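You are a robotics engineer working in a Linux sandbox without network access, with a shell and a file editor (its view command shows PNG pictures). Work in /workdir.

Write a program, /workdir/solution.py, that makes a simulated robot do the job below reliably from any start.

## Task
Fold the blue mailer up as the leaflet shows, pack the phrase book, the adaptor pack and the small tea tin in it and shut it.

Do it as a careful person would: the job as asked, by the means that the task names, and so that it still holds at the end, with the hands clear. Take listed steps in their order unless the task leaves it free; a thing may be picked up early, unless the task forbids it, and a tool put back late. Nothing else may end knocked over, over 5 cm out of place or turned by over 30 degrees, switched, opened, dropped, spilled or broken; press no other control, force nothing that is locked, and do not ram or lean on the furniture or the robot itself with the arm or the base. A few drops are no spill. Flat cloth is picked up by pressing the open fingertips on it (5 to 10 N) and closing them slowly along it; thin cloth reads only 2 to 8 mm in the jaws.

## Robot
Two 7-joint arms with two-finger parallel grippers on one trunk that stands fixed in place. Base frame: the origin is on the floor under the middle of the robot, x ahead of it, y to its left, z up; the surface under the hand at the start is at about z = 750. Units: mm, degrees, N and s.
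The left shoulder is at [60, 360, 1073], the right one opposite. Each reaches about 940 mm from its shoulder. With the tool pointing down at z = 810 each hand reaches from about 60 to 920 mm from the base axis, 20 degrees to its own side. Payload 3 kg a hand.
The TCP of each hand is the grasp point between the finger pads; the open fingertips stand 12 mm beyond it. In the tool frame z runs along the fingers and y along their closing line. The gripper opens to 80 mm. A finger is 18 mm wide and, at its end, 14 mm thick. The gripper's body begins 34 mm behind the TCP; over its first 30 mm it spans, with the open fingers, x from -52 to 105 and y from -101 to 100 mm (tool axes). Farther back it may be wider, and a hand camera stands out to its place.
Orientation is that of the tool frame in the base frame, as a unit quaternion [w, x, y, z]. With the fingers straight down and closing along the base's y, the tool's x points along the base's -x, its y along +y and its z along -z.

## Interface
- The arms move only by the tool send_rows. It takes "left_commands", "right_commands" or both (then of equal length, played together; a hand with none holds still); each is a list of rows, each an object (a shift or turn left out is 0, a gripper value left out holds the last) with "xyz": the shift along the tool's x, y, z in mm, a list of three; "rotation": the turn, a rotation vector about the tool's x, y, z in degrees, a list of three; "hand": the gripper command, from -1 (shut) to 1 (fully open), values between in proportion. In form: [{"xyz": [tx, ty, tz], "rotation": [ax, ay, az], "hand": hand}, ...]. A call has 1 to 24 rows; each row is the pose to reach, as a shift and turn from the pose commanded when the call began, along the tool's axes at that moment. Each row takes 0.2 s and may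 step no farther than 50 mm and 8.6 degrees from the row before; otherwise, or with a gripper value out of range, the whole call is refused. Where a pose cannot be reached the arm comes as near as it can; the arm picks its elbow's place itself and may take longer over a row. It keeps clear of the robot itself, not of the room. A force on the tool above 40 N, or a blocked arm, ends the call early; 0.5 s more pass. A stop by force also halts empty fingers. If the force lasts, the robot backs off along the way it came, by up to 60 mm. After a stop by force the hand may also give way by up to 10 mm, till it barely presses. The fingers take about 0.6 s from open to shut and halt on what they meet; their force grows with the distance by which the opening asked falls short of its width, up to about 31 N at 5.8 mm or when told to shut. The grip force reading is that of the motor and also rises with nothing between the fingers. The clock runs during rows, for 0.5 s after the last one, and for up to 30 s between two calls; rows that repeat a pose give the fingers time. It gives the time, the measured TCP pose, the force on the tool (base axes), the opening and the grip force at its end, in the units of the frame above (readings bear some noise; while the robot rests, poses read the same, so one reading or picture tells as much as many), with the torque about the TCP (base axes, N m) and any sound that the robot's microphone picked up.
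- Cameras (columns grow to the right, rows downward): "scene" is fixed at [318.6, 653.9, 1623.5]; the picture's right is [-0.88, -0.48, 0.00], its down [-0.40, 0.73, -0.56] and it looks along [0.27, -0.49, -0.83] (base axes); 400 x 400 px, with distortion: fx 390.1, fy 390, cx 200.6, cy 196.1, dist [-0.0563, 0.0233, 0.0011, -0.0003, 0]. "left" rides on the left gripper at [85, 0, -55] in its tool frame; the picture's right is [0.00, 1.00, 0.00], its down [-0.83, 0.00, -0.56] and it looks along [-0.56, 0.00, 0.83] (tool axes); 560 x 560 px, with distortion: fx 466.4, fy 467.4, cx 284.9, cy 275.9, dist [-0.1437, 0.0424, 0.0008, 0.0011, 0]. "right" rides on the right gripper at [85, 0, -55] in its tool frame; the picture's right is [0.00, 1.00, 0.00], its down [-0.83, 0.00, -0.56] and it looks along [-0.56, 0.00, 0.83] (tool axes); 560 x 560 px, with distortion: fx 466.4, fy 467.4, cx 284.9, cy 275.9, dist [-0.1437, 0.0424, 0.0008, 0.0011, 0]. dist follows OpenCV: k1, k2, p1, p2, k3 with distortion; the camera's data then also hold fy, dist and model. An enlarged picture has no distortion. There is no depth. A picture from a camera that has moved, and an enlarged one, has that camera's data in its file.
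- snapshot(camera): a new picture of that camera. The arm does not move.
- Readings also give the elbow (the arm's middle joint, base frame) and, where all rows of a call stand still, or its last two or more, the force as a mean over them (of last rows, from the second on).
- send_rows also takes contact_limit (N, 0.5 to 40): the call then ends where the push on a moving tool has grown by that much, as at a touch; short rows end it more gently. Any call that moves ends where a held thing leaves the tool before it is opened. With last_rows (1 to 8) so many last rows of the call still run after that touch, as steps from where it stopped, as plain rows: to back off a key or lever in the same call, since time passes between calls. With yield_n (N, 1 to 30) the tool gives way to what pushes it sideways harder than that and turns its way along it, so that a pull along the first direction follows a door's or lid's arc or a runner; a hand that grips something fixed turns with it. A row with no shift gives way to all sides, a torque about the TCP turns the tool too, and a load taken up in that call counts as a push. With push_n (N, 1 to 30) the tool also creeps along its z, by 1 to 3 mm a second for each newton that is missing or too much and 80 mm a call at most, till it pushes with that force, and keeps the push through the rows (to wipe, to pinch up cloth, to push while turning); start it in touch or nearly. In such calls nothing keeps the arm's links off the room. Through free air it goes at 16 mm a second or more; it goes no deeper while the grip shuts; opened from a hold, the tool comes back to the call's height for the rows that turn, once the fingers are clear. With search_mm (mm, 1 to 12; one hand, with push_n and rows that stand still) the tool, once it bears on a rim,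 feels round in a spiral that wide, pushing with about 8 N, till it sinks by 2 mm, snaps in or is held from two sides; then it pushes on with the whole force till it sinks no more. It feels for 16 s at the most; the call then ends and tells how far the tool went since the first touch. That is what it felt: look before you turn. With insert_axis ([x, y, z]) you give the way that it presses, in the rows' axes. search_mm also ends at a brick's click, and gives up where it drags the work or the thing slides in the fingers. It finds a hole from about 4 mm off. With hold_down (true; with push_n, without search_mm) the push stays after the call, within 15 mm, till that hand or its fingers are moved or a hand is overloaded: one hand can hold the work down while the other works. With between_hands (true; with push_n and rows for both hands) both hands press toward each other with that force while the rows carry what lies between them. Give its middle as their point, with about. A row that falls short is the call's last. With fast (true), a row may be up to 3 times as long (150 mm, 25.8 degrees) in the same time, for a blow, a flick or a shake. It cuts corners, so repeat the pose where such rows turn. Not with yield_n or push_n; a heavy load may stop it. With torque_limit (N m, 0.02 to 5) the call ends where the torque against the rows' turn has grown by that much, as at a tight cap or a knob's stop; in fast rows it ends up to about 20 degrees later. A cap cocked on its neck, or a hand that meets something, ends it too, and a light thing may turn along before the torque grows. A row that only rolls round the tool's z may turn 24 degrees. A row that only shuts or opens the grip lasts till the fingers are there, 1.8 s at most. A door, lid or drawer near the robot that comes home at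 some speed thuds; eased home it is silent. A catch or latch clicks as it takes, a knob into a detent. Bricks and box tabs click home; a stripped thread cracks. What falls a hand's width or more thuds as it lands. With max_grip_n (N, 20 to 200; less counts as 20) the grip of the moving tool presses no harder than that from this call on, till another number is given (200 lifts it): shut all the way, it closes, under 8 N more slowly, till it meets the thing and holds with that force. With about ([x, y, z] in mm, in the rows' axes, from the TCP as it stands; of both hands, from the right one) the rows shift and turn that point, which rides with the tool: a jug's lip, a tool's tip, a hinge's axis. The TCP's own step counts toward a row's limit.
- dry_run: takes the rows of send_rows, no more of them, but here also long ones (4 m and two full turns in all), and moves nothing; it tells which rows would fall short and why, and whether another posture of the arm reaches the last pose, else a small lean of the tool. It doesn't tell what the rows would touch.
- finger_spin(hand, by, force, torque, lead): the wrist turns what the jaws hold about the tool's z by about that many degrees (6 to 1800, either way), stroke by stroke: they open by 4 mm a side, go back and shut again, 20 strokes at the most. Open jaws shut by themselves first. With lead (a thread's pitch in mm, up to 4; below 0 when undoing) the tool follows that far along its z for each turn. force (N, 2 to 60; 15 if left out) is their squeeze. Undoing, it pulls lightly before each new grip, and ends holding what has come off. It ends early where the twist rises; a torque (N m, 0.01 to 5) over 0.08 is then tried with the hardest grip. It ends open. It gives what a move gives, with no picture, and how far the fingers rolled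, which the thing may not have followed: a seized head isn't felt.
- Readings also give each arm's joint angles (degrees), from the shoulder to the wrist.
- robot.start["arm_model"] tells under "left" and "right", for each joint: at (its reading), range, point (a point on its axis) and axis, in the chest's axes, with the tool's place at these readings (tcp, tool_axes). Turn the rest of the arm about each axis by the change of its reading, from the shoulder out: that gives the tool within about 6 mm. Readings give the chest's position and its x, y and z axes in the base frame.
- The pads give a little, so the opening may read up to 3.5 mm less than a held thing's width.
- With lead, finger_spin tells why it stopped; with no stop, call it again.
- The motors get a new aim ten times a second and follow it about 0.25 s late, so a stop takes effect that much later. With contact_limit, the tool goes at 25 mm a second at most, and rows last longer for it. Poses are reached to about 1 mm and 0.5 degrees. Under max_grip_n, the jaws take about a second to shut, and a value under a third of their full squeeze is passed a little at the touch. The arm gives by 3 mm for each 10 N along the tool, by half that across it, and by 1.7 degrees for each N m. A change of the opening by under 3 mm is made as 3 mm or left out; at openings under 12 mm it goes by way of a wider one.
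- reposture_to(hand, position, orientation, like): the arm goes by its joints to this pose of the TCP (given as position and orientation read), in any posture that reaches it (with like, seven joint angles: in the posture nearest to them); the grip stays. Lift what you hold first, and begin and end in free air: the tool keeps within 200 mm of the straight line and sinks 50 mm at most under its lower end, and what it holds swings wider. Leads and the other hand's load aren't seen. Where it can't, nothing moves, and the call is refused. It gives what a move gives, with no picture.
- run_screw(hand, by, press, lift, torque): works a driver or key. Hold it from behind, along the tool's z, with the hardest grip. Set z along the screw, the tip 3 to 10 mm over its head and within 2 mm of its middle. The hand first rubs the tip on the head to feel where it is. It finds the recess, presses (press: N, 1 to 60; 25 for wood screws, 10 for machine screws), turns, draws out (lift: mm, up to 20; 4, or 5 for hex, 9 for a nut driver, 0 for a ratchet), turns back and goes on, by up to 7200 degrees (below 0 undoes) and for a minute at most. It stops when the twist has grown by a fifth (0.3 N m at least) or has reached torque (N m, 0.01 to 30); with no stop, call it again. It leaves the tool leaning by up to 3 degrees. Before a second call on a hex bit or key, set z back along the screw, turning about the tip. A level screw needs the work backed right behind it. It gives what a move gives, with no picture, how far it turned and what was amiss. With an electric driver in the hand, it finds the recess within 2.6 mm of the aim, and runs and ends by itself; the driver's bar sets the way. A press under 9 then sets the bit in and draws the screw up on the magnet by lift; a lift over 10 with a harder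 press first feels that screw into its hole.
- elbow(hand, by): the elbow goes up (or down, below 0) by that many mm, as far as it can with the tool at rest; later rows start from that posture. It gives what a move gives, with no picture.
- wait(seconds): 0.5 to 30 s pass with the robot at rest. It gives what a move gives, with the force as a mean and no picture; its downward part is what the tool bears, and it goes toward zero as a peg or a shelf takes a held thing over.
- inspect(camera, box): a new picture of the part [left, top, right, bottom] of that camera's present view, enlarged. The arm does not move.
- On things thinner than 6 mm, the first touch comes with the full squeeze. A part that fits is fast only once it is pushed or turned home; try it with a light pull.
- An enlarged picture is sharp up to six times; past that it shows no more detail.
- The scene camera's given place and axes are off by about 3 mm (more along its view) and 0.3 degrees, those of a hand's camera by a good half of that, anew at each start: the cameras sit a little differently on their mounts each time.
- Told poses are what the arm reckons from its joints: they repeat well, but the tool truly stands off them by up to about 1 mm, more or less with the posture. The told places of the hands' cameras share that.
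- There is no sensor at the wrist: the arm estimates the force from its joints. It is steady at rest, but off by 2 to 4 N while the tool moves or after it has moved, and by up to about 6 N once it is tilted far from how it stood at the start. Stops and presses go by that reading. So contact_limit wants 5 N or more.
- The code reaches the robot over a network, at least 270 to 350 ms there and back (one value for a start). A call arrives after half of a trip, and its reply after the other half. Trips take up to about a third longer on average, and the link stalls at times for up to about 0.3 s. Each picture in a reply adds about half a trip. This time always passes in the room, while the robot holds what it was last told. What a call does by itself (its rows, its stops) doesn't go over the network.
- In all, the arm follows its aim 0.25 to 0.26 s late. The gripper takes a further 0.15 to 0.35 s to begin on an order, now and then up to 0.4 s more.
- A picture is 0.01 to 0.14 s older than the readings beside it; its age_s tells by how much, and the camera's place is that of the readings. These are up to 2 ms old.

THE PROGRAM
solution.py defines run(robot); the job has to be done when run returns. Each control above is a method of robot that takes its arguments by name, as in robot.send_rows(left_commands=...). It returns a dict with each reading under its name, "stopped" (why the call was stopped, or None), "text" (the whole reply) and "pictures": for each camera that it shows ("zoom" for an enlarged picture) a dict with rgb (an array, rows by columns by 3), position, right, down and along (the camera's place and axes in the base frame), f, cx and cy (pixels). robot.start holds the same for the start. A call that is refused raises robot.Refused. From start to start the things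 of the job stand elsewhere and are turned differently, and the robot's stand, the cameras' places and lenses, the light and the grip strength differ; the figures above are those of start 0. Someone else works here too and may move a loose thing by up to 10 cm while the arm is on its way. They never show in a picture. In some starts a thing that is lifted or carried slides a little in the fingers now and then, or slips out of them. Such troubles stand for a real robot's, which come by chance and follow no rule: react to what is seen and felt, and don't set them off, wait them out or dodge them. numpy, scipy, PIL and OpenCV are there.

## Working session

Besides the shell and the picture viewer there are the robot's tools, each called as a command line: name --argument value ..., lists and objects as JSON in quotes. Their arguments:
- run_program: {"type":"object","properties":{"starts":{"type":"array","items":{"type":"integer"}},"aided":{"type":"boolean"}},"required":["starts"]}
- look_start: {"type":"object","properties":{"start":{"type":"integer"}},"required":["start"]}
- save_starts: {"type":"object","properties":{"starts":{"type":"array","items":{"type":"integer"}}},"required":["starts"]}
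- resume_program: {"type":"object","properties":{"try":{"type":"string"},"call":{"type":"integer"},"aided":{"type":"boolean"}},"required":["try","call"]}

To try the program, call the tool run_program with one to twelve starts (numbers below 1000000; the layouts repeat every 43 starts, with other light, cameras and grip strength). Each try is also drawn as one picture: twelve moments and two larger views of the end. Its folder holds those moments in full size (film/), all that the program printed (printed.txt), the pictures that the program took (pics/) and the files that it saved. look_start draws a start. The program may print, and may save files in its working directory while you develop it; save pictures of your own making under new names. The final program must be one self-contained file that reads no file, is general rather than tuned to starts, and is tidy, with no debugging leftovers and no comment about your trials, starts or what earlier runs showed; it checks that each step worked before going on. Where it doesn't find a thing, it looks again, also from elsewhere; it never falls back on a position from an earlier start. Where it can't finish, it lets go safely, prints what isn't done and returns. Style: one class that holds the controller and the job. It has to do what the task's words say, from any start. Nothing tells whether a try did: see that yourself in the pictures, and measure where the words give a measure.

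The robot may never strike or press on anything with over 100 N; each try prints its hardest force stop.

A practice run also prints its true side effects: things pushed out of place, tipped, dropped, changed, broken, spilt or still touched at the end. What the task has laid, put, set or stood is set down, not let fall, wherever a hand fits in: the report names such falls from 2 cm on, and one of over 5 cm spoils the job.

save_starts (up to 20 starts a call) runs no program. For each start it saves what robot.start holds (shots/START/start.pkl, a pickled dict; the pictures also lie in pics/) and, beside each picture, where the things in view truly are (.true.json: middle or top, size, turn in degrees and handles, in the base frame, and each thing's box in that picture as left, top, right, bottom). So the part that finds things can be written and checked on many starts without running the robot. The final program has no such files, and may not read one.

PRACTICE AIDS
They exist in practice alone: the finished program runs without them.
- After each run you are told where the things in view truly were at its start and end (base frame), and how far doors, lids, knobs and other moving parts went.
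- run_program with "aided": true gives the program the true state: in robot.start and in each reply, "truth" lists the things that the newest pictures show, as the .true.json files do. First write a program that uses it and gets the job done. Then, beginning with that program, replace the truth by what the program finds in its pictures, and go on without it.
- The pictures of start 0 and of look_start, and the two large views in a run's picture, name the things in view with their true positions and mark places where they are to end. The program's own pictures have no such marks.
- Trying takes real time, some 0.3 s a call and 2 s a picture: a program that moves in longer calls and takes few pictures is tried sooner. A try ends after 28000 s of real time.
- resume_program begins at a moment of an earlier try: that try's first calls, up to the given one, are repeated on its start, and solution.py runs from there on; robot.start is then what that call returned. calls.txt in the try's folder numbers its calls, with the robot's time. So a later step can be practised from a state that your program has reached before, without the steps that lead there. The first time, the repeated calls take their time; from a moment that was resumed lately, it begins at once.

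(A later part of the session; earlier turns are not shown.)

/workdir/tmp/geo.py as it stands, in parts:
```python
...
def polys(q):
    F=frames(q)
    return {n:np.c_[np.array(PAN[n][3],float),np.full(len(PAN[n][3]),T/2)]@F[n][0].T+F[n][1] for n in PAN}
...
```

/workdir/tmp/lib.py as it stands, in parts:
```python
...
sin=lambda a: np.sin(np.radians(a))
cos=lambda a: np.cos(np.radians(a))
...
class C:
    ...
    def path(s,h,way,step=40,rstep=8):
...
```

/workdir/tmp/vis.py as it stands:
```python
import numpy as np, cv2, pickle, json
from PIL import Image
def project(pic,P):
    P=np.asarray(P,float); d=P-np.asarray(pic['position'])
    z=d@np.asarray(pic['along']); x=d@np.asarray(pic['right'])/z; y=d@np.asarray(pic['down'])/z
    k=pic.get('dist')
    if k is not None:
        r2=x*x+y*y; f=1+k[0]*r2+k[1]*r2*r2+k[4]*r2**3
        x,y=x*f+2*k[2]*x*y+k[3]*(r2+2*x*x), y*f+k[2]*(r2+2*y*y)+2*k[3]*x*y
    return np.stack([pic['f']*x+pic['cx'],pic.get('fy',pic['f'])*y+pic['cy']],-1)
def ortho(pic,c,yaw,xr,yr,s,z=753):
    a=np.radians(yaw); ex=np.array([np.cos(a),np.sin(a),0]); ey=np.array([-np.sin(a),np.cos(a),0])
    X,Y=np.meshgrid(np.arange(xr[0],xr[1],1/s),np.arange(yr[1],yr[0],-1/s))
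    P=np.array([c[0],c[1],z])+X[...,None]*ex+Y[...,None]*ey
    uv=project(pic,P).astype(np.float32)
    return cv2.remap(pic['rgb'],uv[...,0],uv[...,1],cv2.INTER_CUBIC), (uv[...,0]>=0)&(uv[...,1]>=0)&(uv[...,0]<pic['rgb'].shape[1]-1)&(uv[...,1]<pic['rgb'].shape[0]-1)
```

View /workdir/runs/071_start18/film.png

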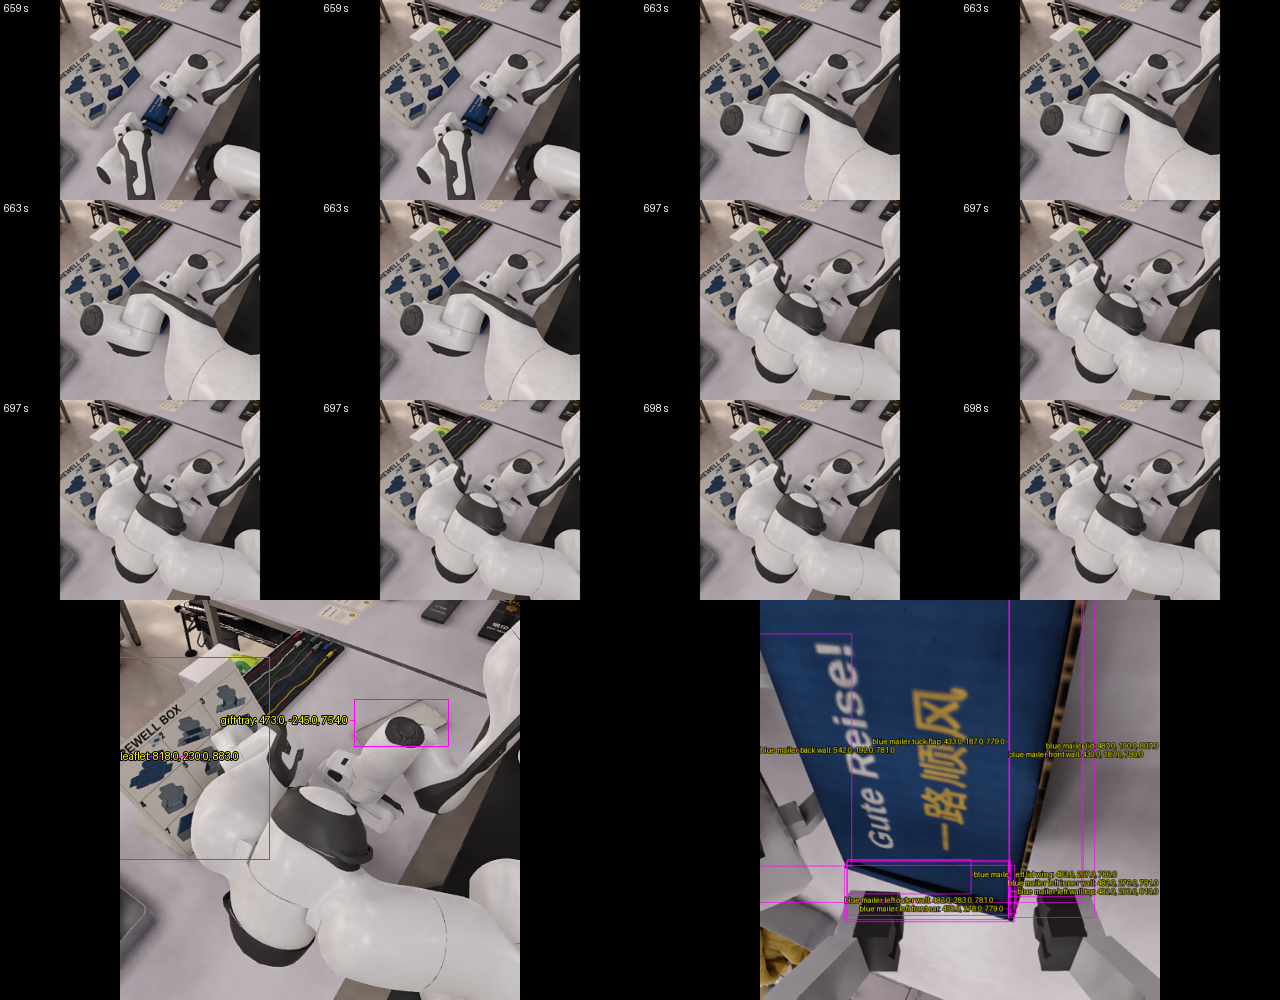

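```bash
cd /workdir
cat tmp/lay.py; cat tmp/mos.py; python - <<'E'
import pickle,json,glob,numpy as np
for i in range(30):
    s=pickle.load(open(f'shots/{i}/start.pkl','rb')); T={}
    for f in glob.glob(f'shots/{i}/pics/*.true.json'):
        d=json.load(open(f)); d=d if isinstance(d,list) else d.get('things',d)
        for t in d: T[t['name']]=t
    m=T.get('blue mailer',{}); l=T.get('leaflet',{}); p=s['pictures']['scene']
    print(i,m.get('centre'),m.get('yaw'),'leaf',np.round(l.get('centre',[0])),'cam',np.round(p['position']),round(p['f']),p['rgb'].shape[0],round(s['pictures']['left']['f']),np.round(s['left_position']),np.round(s['right_position']),np.round(s['chest position']))
print(s.keys(), s['pictures']['left'].keys()); print(T['blue mailer'],T['blue mailer lid'])
E
```

```text
import json,pickle,sys,os
seen=False
for i in sorted(int(x) for x in os.listdir('shots')):
    T={}
    for c in ['scene','left','right']:
        f=f'shots/{i}/pics/000_{c}.true.json'
        if os.path.exists(f):
            for t in json.load(open(f))['things']: T[t['name']]=t
    s=pickle.load(open(f'shots/{i}/start.pkl','rb'))
    def g(n):
        t=T.get(n)
        return (*(int(x) for x in t['centre']),int(t['yaw'])) if t else None
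    print(i,'M',g('blue mailer'),T['blue mailer']['size'][:2],'tray',g('gift tray'),'leaf',g('leaflet'), [int(x) for x in s['left_position']],[int(x) for x in s['right_position']],s['chest position'][2])
    if i==10:
        TT=T
for t in TT.values(): 
    t.pop('box',None); print(t)
import sys,pickle,json,numpy as np,cv2
sys.path.insert(0,'tmp')
from vis import *
def mosaic(i,s=.3):
    st=pickle.load(open(f'shots/{i}/start.pkl','rb'))
    # robot view: up = +X, right = -Y
    img=None
    for c in ('scene',):
        o,m=ortho(st['pictures'][c],(0,0),-90,(-800,600),(100,1150),s,750)
        img=o*m[...,None]
    img=np.ascontiguousarray(img)
    for X in range(200,1200,200): cv2.line(img,(0,int((1150-X)*s)),(8,int((1150-X)*s)),(255,255,0)); cv2.putText(img,str(X),(9,int((1150-X)*s)+4),0,.35,(255,255,0))
    for Y in range(-400,800,200): cv2.line(img,(int((800-Y)*s),img.shape[0]-8),(int((800-Y)*s),img.shape[0]),(255,255,0)); cv2.putText(img,str(Y),(int((800-Y)*s)-10,img.shape[0]-10),0,.35,(255,255,0))
    cv2.putText(img,str(i),(380,15),0,.6,(255,0,0),2)
    return img
ims=[mosaic(int(a)) for a in sys.argv[1:]]
Image.fromarray(np.vstack([np.hstack(ims[i:i+4]) for i in range(0,len(ims),4)])).save('tmp/m.png')
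0 [520.0, 200.0, 751.0] -53.0 leaf [0] cam [ 319.  654. 1624.] 390 400 466 [ 562.  244. 1083.] [ 464. -248.  999.] [  -0.    0. 1073.]
1 [365.0, 106.0, 751.0] -79.0 leaf [835. 245. 883.] cam [ 172.  717. 1491.] 319 400 466 [ 582.  206. 1042.] [ 553. -330. 1050.] [   0.   -0. 1073.]
2 [560.0, 148.0, 751.0] -39.0 leaf [0] cam [  72.  810. 1392.] 356 400 466 [ 602.  271. 1000.] [ 486. -188.  997.] [   0.    0. 1073.]
3 [530.0, 103.0, 751.0] -24.0 leaf [0] cam [ 171.   17. 2178.] 487 400 466 [ 617.  204. 1022.] [ 483. -319. 1092.] [  -0.    0. 1073.]
4 [571.0, 254.0, 751.0] -128.0 leaf [0] cam [ 407.  353. 1798.] 324 400 466 [ 559.  204. 1025.] [ 470. -234. 1049.] [   0.   -0. 1073.]
5 [385.0, 141.0, 751.0] -94.0 leaf [814. 247. 883.] cam [ 236.  708. 1535.] 459 400 466 [ 682.  155. 1002.] [ 544. -316. 1027.] [  -0.    0. 1073.]
6 [654.0, 105.0, 751.0] -45.0 leaf [0] cam [ 437. -250. 1798.] 380 400 466 [631. 238. 992.] [ 462. -289. 1088.] [  -0.   -0. 1073.]
7 [548.0, 37.0, 751.0] -94.0 leaf [0] cam [ 571. -293. 1780.] 389 400 466 [ 558.  109. 1004.] [ 593. -318.  990.] [   0.    0. 1073.]
8 [566.0, 33.0, 751.0] -47.0 leaf [0] cam [ 390. -186. 1834.] 411 400 466 [ 568.  118. 1071.] [ 471. -395. 1080.] [   0.   -0. 1073.]
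9 [545.0, 54.0, 751.0] -33.0 leaf [0] cam [ 182.    9. 2167.] 458 400 466 [ 602.  152. 1088.] [ 510. -322. 1027.] [  -0.    0. 1073.]
10 [569.0, 49.0, 751.0] -118.0 leaf [0] cam [ 389.  -97. 1816.] 349 400 466 [ 577.  168. 1002.] [ 590. -353. 1089.] [  -0.    0. 1073.]
11 [445.0, 70.0, 751.0] -114.0 leaf [0] cam [ 110. -242. 2122.] 507 400 466 [ 536.  114. 1062.] [ 417. -353. 1052.] [   0.    0. 1073.]
12 [433.0, 8.0, 751.0] -74.0 leaf [803. 187. 883.] cam [  47.  645. 1365.] 434 400 466 [684.  47. 994.] [ 573. -379. 1068.] [   0.   -0. 1073.]
13 [545.0, 197.0, 751.0] -113.0 leaf [0] cam [ 404.   26. 1837.] 296 400 466 [ 510.  257. 1011.] [ 482. -256. 1006.] [   0.   -0. 1073.]
14 [523.0, 108.0, 751.0] -104.0 leaf [0] cam [ -70.  955. 1587.] 505 400 466 [ 544.  174. 1021.] [ 496. -277. 1063.] [   0.    0. 1073.]
15 [526.0, 52.0, 751.0] -105.0 leaf [0] cam [ 387. -387. 1799.] 311 400 466 [ 527.  111. 1040.] [ 486. -436. 1052.] [  -0.    0. 1073.]
16 [471.0, 97.0, 751.0] -70.0 leaf [0] cam [ 350. -350. 1769.] 356 400 466 [558. 127. 992.] [ 477. -395. 1041.] [  -0.   -0. 1073.]
17 [466.0, 78.0, 751.0] -118.0 leaf [0] cam [ 340. -226. 1836.] 326 400 466 [ 520.  117. 1053.] [ 552. -380. 1031.] [  -0.   -0. 1073.]
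18 [481.0, 73.0, 751.0] 8.0 leaf [818. 230. 883.] cam [ 224.  599. 1599.] 381 400 466 [ 542.  156. 1070.] [ 496. -305. 1049.] [   0.    0. 1073.]
19 [539.0, 175.0, 751.0] -90.0 leaf [0] cam [ 399.  -38. 1836.] 388 400 466 [ 527.  256. 1028.] [ 507. -278.  985.] [  -0.   -0. 1073.]
20 [605.0, 35.0, 751.0] -94.0 leaf [0] cam [ 358. -243. 1736.] 486 400 466 [ 561.  154. 1015.] [ 483. -381. 1046.] [  -0.    0. 1073.]
21 [513.0, 224.0, 751.0] -90.0 leaf [0] cam [ 132.  650. 1444.] 315 400 466 [ 472.  218. 1018.] [ 534. -217. 1069.] [   0.    0. 1073.]
22 [477.0, 178.0, 751.0] -99.0 leaf [0] cam [ 385.  310. 1810.] 319 400 466 [ 554.  149. 1075.] [ 577. -280. 1005.] [   0.   -0. 1073.]
23 [563.0, 147.0, 751.0] -130.0 leaf [0] cam [ 188.  588. 1570.] 400 400 466 [ 563.  190. 1052.] [ 510. -253. 1086.] [   0.    0. 1073.]
24 [499.0, 140.0, 751.0] -80.0 leaf [0] cam [ 432. -175. 1812.] 303 400 466 [ 614.  143. 1021.] [ 568. -315. 1044.] [   0.   -0. 1073.]
25 [461.0, 116.0, 751.0] 27.0 leaf [787. 275. 883.] cam [ 155.  -72. 2136.] 504 400 466 [ 606.  178. 1081.] [ 524. -372. 1054.] [  -0.    0. 1073.]
26 [393.0, 110.0, 751.0] -45.0 leaf [824. 248. 883.] cam [  88.  731. 1437.] 397 400 466 [ 649.  115. 1080.] [ 472. -388. 1022.] [  -0.    0. 1073.]
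27 [538.0, -7.0, 751.0] -91.0 leaf [0] cam [ 424. -246. 1800.] 297 400 466 [ 574.  104. 1069.] [ 449. -343. 1004.] [  -0.   -0. 1073.]
28 [576.0, 127.0, 751.0] -60.0 leaf [0] cam [ 522. -194. 1795.] 352 400 466 [ 594.  171. 1022.] [ 598. -337. 1069.] [   0.   -0. 1073.]
29 [554.0, 68.0, 751.0] -111.0 leaf [0] cam [ 500. -151. 1850.] 286 400 466 [ 559.  169. 1053.] [ 508. -281.  986.] [  -0.   -0. 1073.]
dict_keys(['stopped', 'text', 'time_s', 'left_position', 'left_orientation', 'left_wrist_force', 'left_moment', 'left_width', 'left_grasp_force', 'left_joint angles', 'left_elbow', 'right_position', 'right_orientation', 'right_wrist_force', 'right_moment', 'right_width', 'right_grasp_force', 'right_joint angles', 'right_elbow', 'chest position', 'chest axes', 'pictures', 'arm_model']) dict_keys(['position', 'right', 'down', 'along', 'f', 'cx', 'cy', 'fy', 'dist', 'model', 'age_s', 'rgb'])Traceback (most recent call last):
  File "<stdin>", line 9, in <module>
KeyError: 'blue mailer lid'
```

```bash
cd /workdir; python - <<'E'
import pickle,numpy as np,cv2
from PIL import Image
for cam in ('left','right'):
    ims=[]
    for i in range(30):
        s=pickle.load(open(f'shots/{i}/start.pkl','rb')); im=cv2.resize(s['pictures'][cam]['rgb'],(230,230),interpolation=cv2.INTER_AREA); cv2.putText(im,str(i),(3,15),0,.5,(255,0,0),2); ims.append(im)
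    Image.fromarray(np.vstack([np.hstack(ims[i:i+6]) for i in range(0,30,6)])).save(f'tmp/m_{cam}.png')
E
```

```text
(no output)
```

View /workdir/tmp/m_left.png

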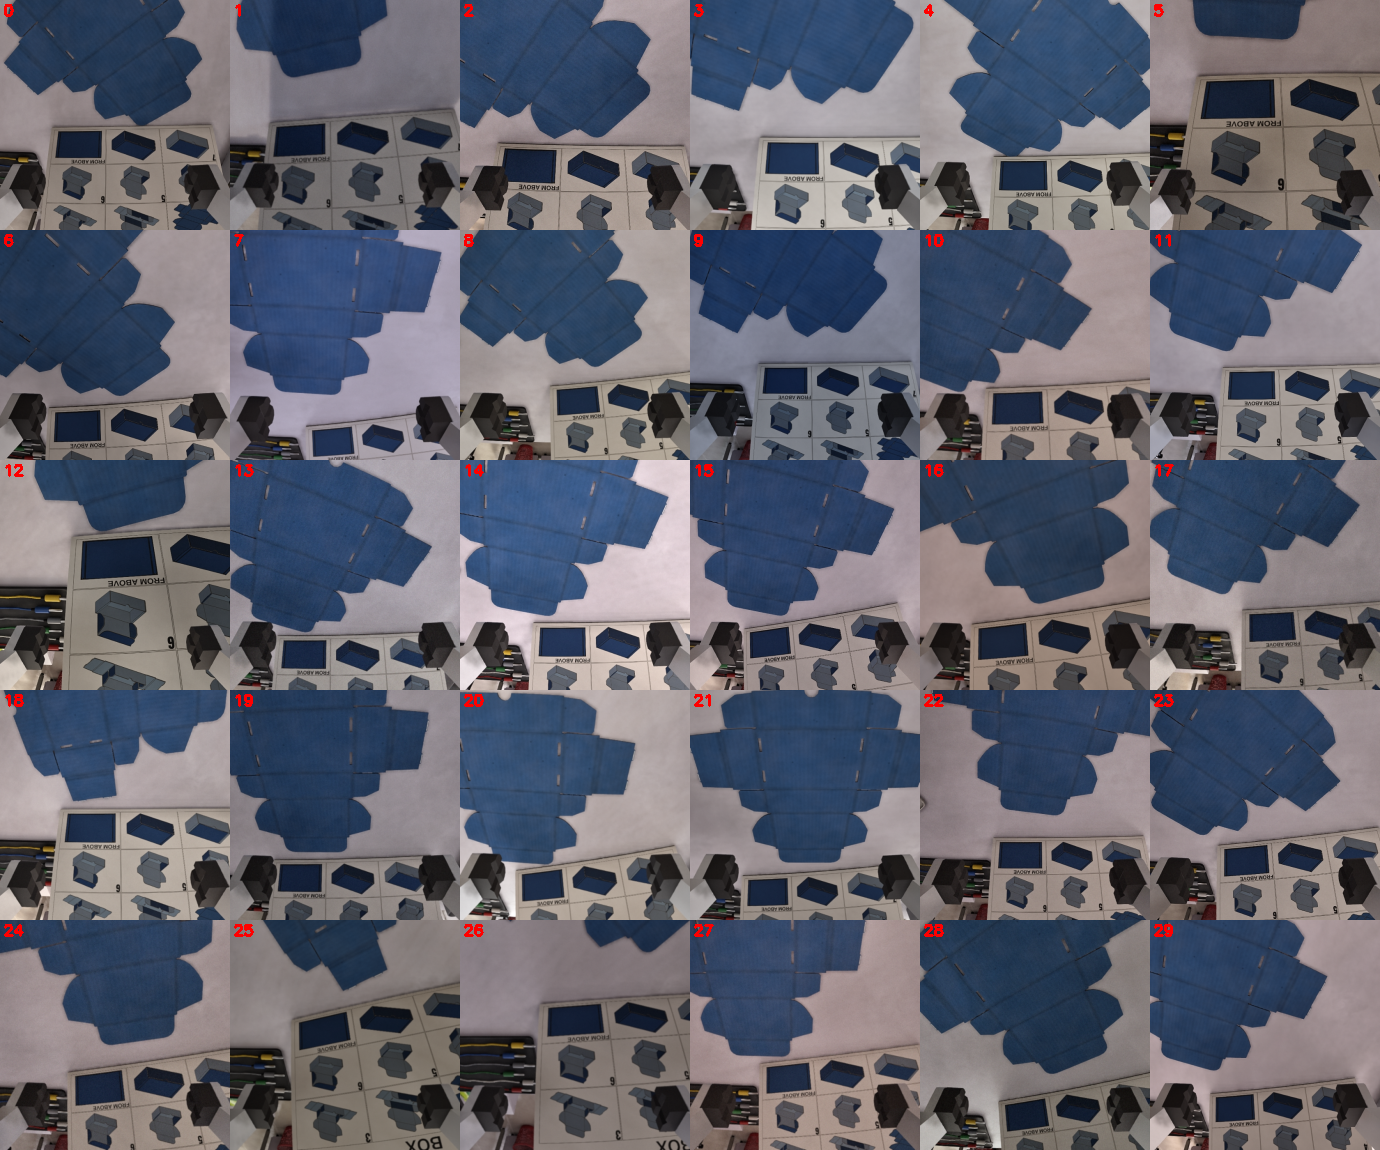

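View /workdir/tmp/m_right.png

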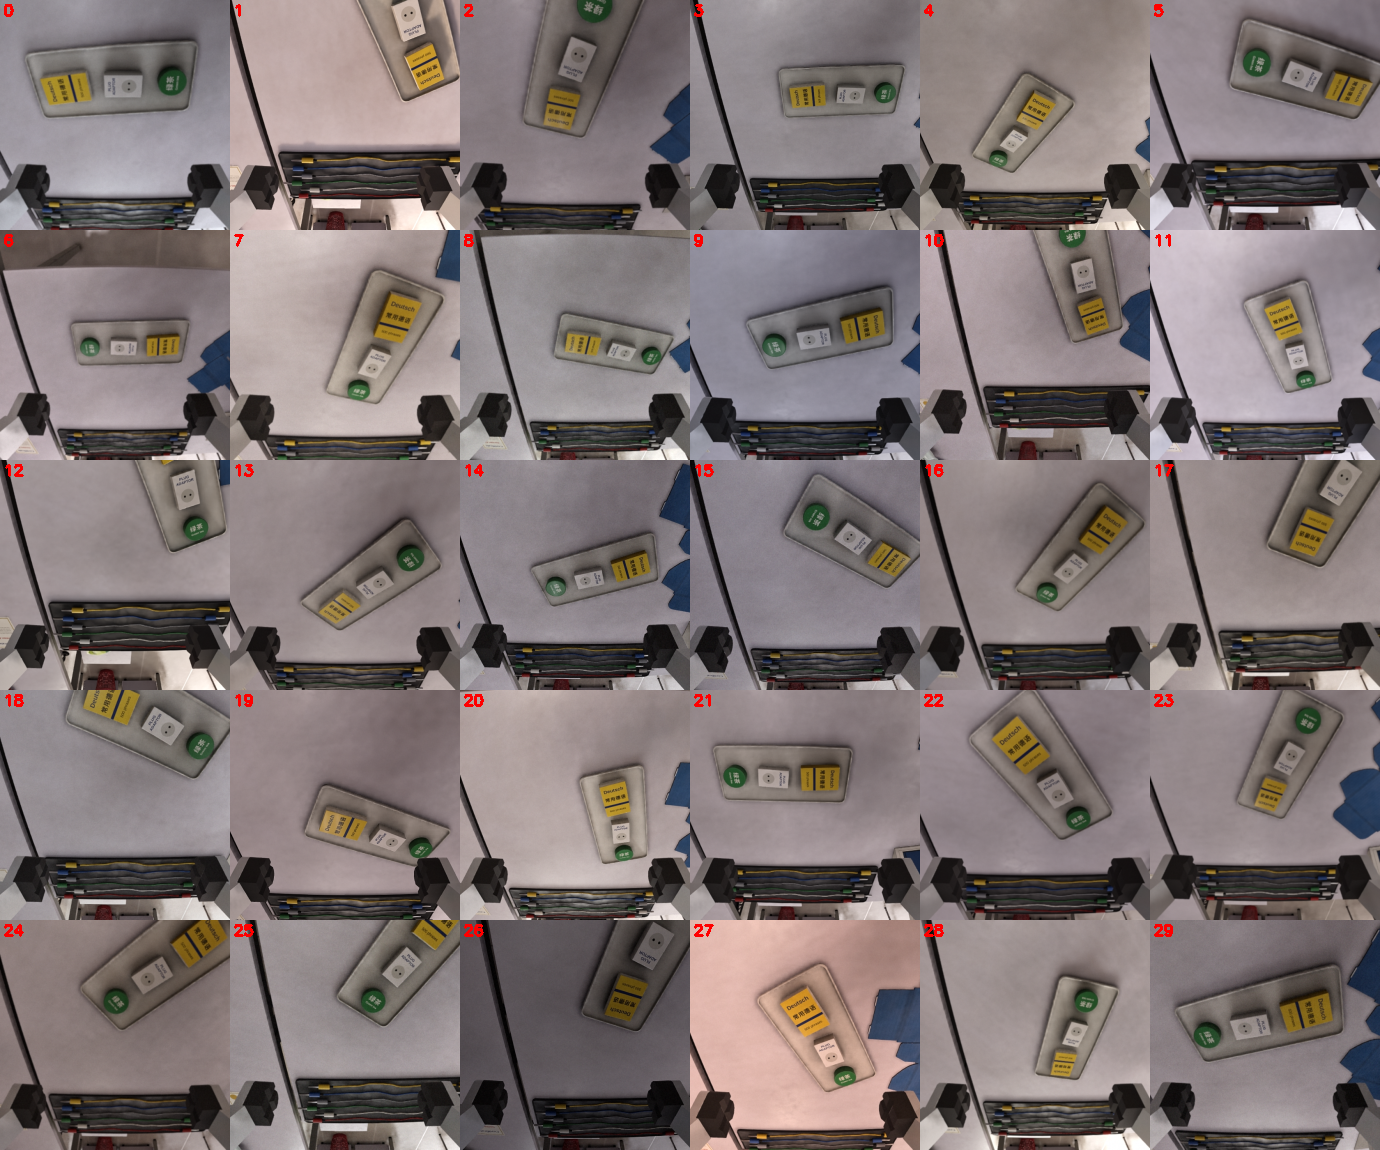

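```bash
cd /workdir
ls runs/*/*.pkl | grep -v log.pkl | head -40; python - <<'E'
import cv2,numpy as np
a=cv2.imread('runs/065_start18/box.png'); b=cv2.imread('runs/068_start18/box.png')
c=cv2.resize(b[280:560,90:370],None,fx=2,fy=2,interpolation=cv2.INTER_NEAREST)
cv2.imwrite('tmp/o.png',np.hstack([a,np.clip(c*1.6,0,255).astype(np.uint8)]))
E
```

```text
runs/003_start19/leaf.pkl
runs/003_start19/leaf2.pkl
runs/003_start19/leafz0.pkl
runs/003_start19/leafz1.pkl
runs/003_start19/leafz2.pkl
runs/003_start19/leafz3.pkl
runs/003_start19/top.pkl
runs/003_start19/topz0.pkl
runs/003_start19/topz1.pkl
runs/003_start19/topz2.pkl
runs/003_start19/topz3.pkl
runs/004_start19/h0.pkl
runs/004_start19/h0z.pkl
runs/004_start19/h1.pkl
runs/004_start19/h1z.pkl
runs/004_start19/h2.pkl
runs/011_start27/h0z.pkl
runs/011_start27/h1z.pkl
runs/019_start27/o1.pkl
runs/020_start27/o1.pkl
runs/021_start27/o1.pkl
runs/022_start18/o1.pkl
runs/023_start18/o1.pkl
runs/024_start18/o1.pkl
runs/025_start19/o1.pkl
runs/026_start18/o1.pkl
runs/033_start18/o1.pkl
runs/053_start18/left.pkl
runs/053_start18/right.pkl
runs/053_start18/z1.pkl
runs/056_start18/a.pkl
runs/056_start18/b.pkl
runs/065_start18/box.pkl
runs/066_start18/probe.pkl
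runs/068_start18/box.pkl
```

View /workdir/tmp/o.png

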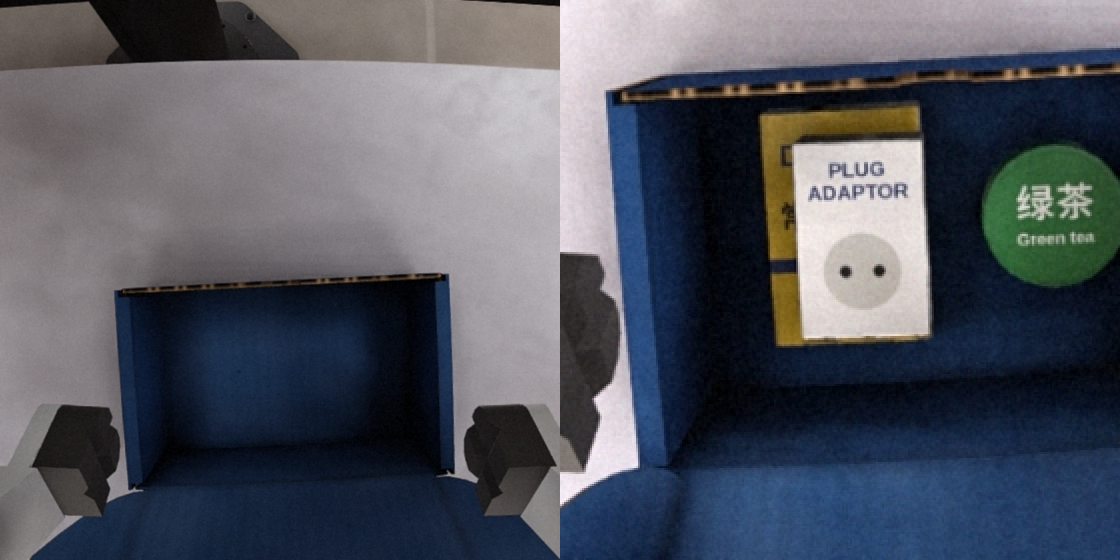

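```bash
cd /workdir; cat > tmp/q.py <<'E'
import sys,pickle; sys.path.insert(0,'tmp')
from vis import *; import geo
from scipy.optimize import minimize
pic=pickle.load(open('runs/003_start19/top.pkl','rb')); print(pic['position'],pic['along'])
Z=[pickle.load(open(f'runs/003_start19/topz{i}.pkl','rb')) for i in range(4)]
S=2.4; xr=(-230,230); yr=(-125,290)
def ort(c,yaw,z=752.9):
    o,m=ortho(pic,c,yaw,xr,yr,S,z); o=o*m[...,None]
    for zp in Z:
        a,m=ortho(zp,c,yaw,xr,yr,S,z); o[m]=a[m]
    return o
M=np.zeros(ort((539,175),-90).shape[:2],np.uint8); PX=lambda P:np.round((np.c_[P[:,0]-xr[0],yr[1]-P[:,1]]*S)*16).astype(np.int32)
for P in geo.polys({}).values(): cv2.fillPoly(M,[PX(P)],1,shift=4)
def cost(v):
    o=ortho(pic,v[:2],v[2],xr,yr,S,752.9)[0].astype(float); b=np.clip(((o[...,2]-o[...,0])/(o[...,2]+o[...,0]+20)-.1)/.25,0,1); return np.abs(b-M).sum()
v=minimize(cost,[539,175,-90],method='Nelder-Mead',options=dict(initial_simplex=[[539,175,-90],[541,175,-90],[539,177,-90],[539,175,-89]],xatol=.05,fatol=10)).x; print(v)
o=np.ascontiguousarray(np.clip(ort(v[:2],v[2])*1.4,0,255).astype(np.uint8))
for P in geo.polys({}).values(): cv2.polylines(o,[PX(P)],True,(255,0,0),1,cv2.LINE_AA,shift=4)
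Image.fromarray(o).save('tmp/o.png')
E
python tmp/q.py
```

```text
[ 579.6  175.1 1223.1] [ 0.0081  0.0011 -1.    ]
[539.78977509 177.34746055 -89.47530673]
```

View /workdir/tmp/o.png

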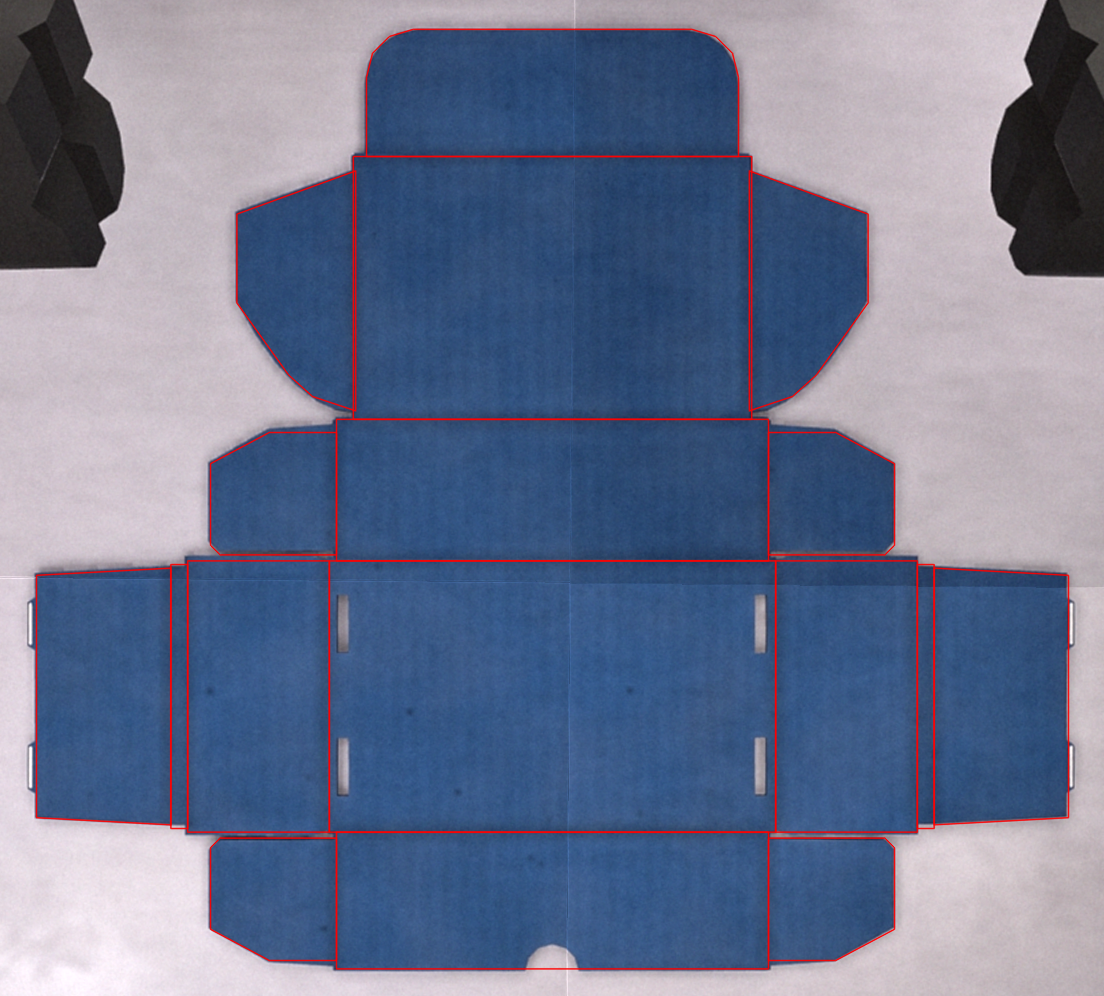

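```bash
cd /workdir; python - <<'E'
import json,glob,numpy as np
out=[]
for i in range(30):
    T={}
    for f in glob.glob(f'shots/{i}/pics/*.true.json'):
        for t in json.load(open(f))['things']: T[t['name']]=t
    a=T.get('adaptor pack'); b=T.get('phrase book'); n=T.get('small tea tin'); t=T.get('gift tray')
    if t is None: print(i,'no tray',[k for k in T if 'mailer' not in k]); continue
    y=np.radians(t['yaw']); ext=abs(np.cos(y))*140+abs(np.sin(y))*65
    out.append((i,int(t['centre'][0]),int(t['centre'][1]+ext)))
print(sorted(out,key=lambda v:-v[2])); print(a,b,n,t,sep='\n')
E
python - <<'E'
import sys,pickle; sys.path.insert(0,'/workdir/tmp')
import numpy as np,kin
st=pickle.load(open('/workdir/shots/18/start.pkl','rb'))
from scipy.spatial.transform import Rotation as Rot
for h,sg in (('left',1),('right',-1)):
    a=kin.Arm(st,h); print(np.degrees(a.q0).round(), st['arm_model'][h]['range'])
    for X,Y in ((450,200+sg*140),(450,200+sg*260),(600,200+sg*140),(400,200+sg*380)):
        R=Rot.from_euler('z',90*sg,degrees=True).as_matrix()@np.diag([1.,-1,-1])
        q,e=a.ik(np.array([X,Y,1020.]),R,a.q0,it=200); print(h,X,Y,np.degrees(q).round(),round(e,1),a.fk(q)[2][3].round())
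E
```

```text
3 no tray ['phrase book', 'adaptor pack', 'small tea tin']
4 no tray ['phrase book', 'adaptor pack', 'small tea tin']
6 no tray ['phrase book', 'adaptor pack', 'small tea tin']
8 no tray ['phrase book', 'adaptor pack', 'small tea tin']
10 no tray ['phrase book', 'adaptor pack', 'small tea tin']
14 no tray ['phrase book', 'adaptor pack', 'small tea tin']
16 no tray ['phrase book', 'adaptor pack', 'small tea tin']
20 no tray ['phrase book', 'adaptor pack', 'small tea tin']
21 no tray ['phrase book', 'adaptor pack', 'small tea tin']
28 no tray ['phrase book', 'adaptor pack', 'small tea tin']
[(19, 686, -57), (13, 630, -69), (5, 599, -83), (2, 514, -89), (18, 473, -90), (24, 574, -90), (1, 524, -95), (23, 584, -99), (0, 520, -113), (22, 647, -123), (25, 514, -132), (29, 590, -136), (9, 620, -138), (12, 531, -144), (7, 724, -155), (17, 526, -156), (26, 455, -170), (15, 560, -178), (11, 579, -180), (27, 589, -184)]
{'name': 'adaptor pack', 'centre': [595.0, -307.0, 763.0], 'size': [40.0, 62.0, 18.0], 'yaw': 11.0, 'tilt': 0, 'foot_top_z': [754.0, 772.0]}
{'name': 'phrase book', 'centre': [569.0, -214.0, 762.0], 'size': [52.0, 78.0, 16.0], 'yaw': 18.0, 'tilt': 0, 'foot_top_z': [754.0, 770.0]}
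{'name': 'small tea tin', 'centre': [617.0, -386.0, 762.0], 'size': [48.0, 48.0, 17.0], 'yaw': 15.0, 'tilt': 0, 'foot_top_z': [754.0, 771.0]}
{'name': 'gift tray', 'centre': [590.0, -289.0, 754.0], 'size': [130.0, 280.0, 9.0], 'yaw': 15.0, 'tilt': 0, 'foot_top_z': [750.0, 759.0]}
[ 18.  -4.   5. 123.   0.  60.  23.] [[-164.0, 164.0], [-99.0, 99.0], [-164.0, 164.0], [6.0, 174.0], [-164.0, 164.0], [-33.0, 179.0], [-209.0, 119.0]]
left 450 340 [ 18. -25. -15. 151.  -8.  53. -81.] 0.0 [  10.  398. 1393.]
left 450 460 [ 12. -24. -26. 149. -13.  53. -95.] 0.0 [   9.  407. 1392.]
left 600 340 [ 10.   2.  -8. 124.   0.  54. -88.] 0.2 [ 153.  355. 1386.]
left 400 580 [   7.  -27.  -39.  148.  -20.   55. -107.] 0.0 [ -19.  422. 1384.]
[  2. -17.   5. 141.   2.  56.   6.] [[-164.0, 164.0], [-99.0, 99.0], [-164.0, 164.0], [6.0, 174.0], [-164.0, 164.0], [-33.0, 179.0], [-209.0, 119.0]]
right 450 60 [ 27.   8.  21. 117.  -3.  56. -41.] 0.2 [ 153. -280. 1376.]
right 450 -60 [ 25.  -6.  13. 134.   2.  52. -54.] 0.0 [  95. -324. 1396.]
right 600 60 [ 23.  28.  19.  89.  -9.  65. -47.] 0.0 [ 249. -253. 1317.]
right 400 -180 [ 25. -25.   3. 152.   2.  53. -63.] 0.0 [   4. -380. 1394.]
```

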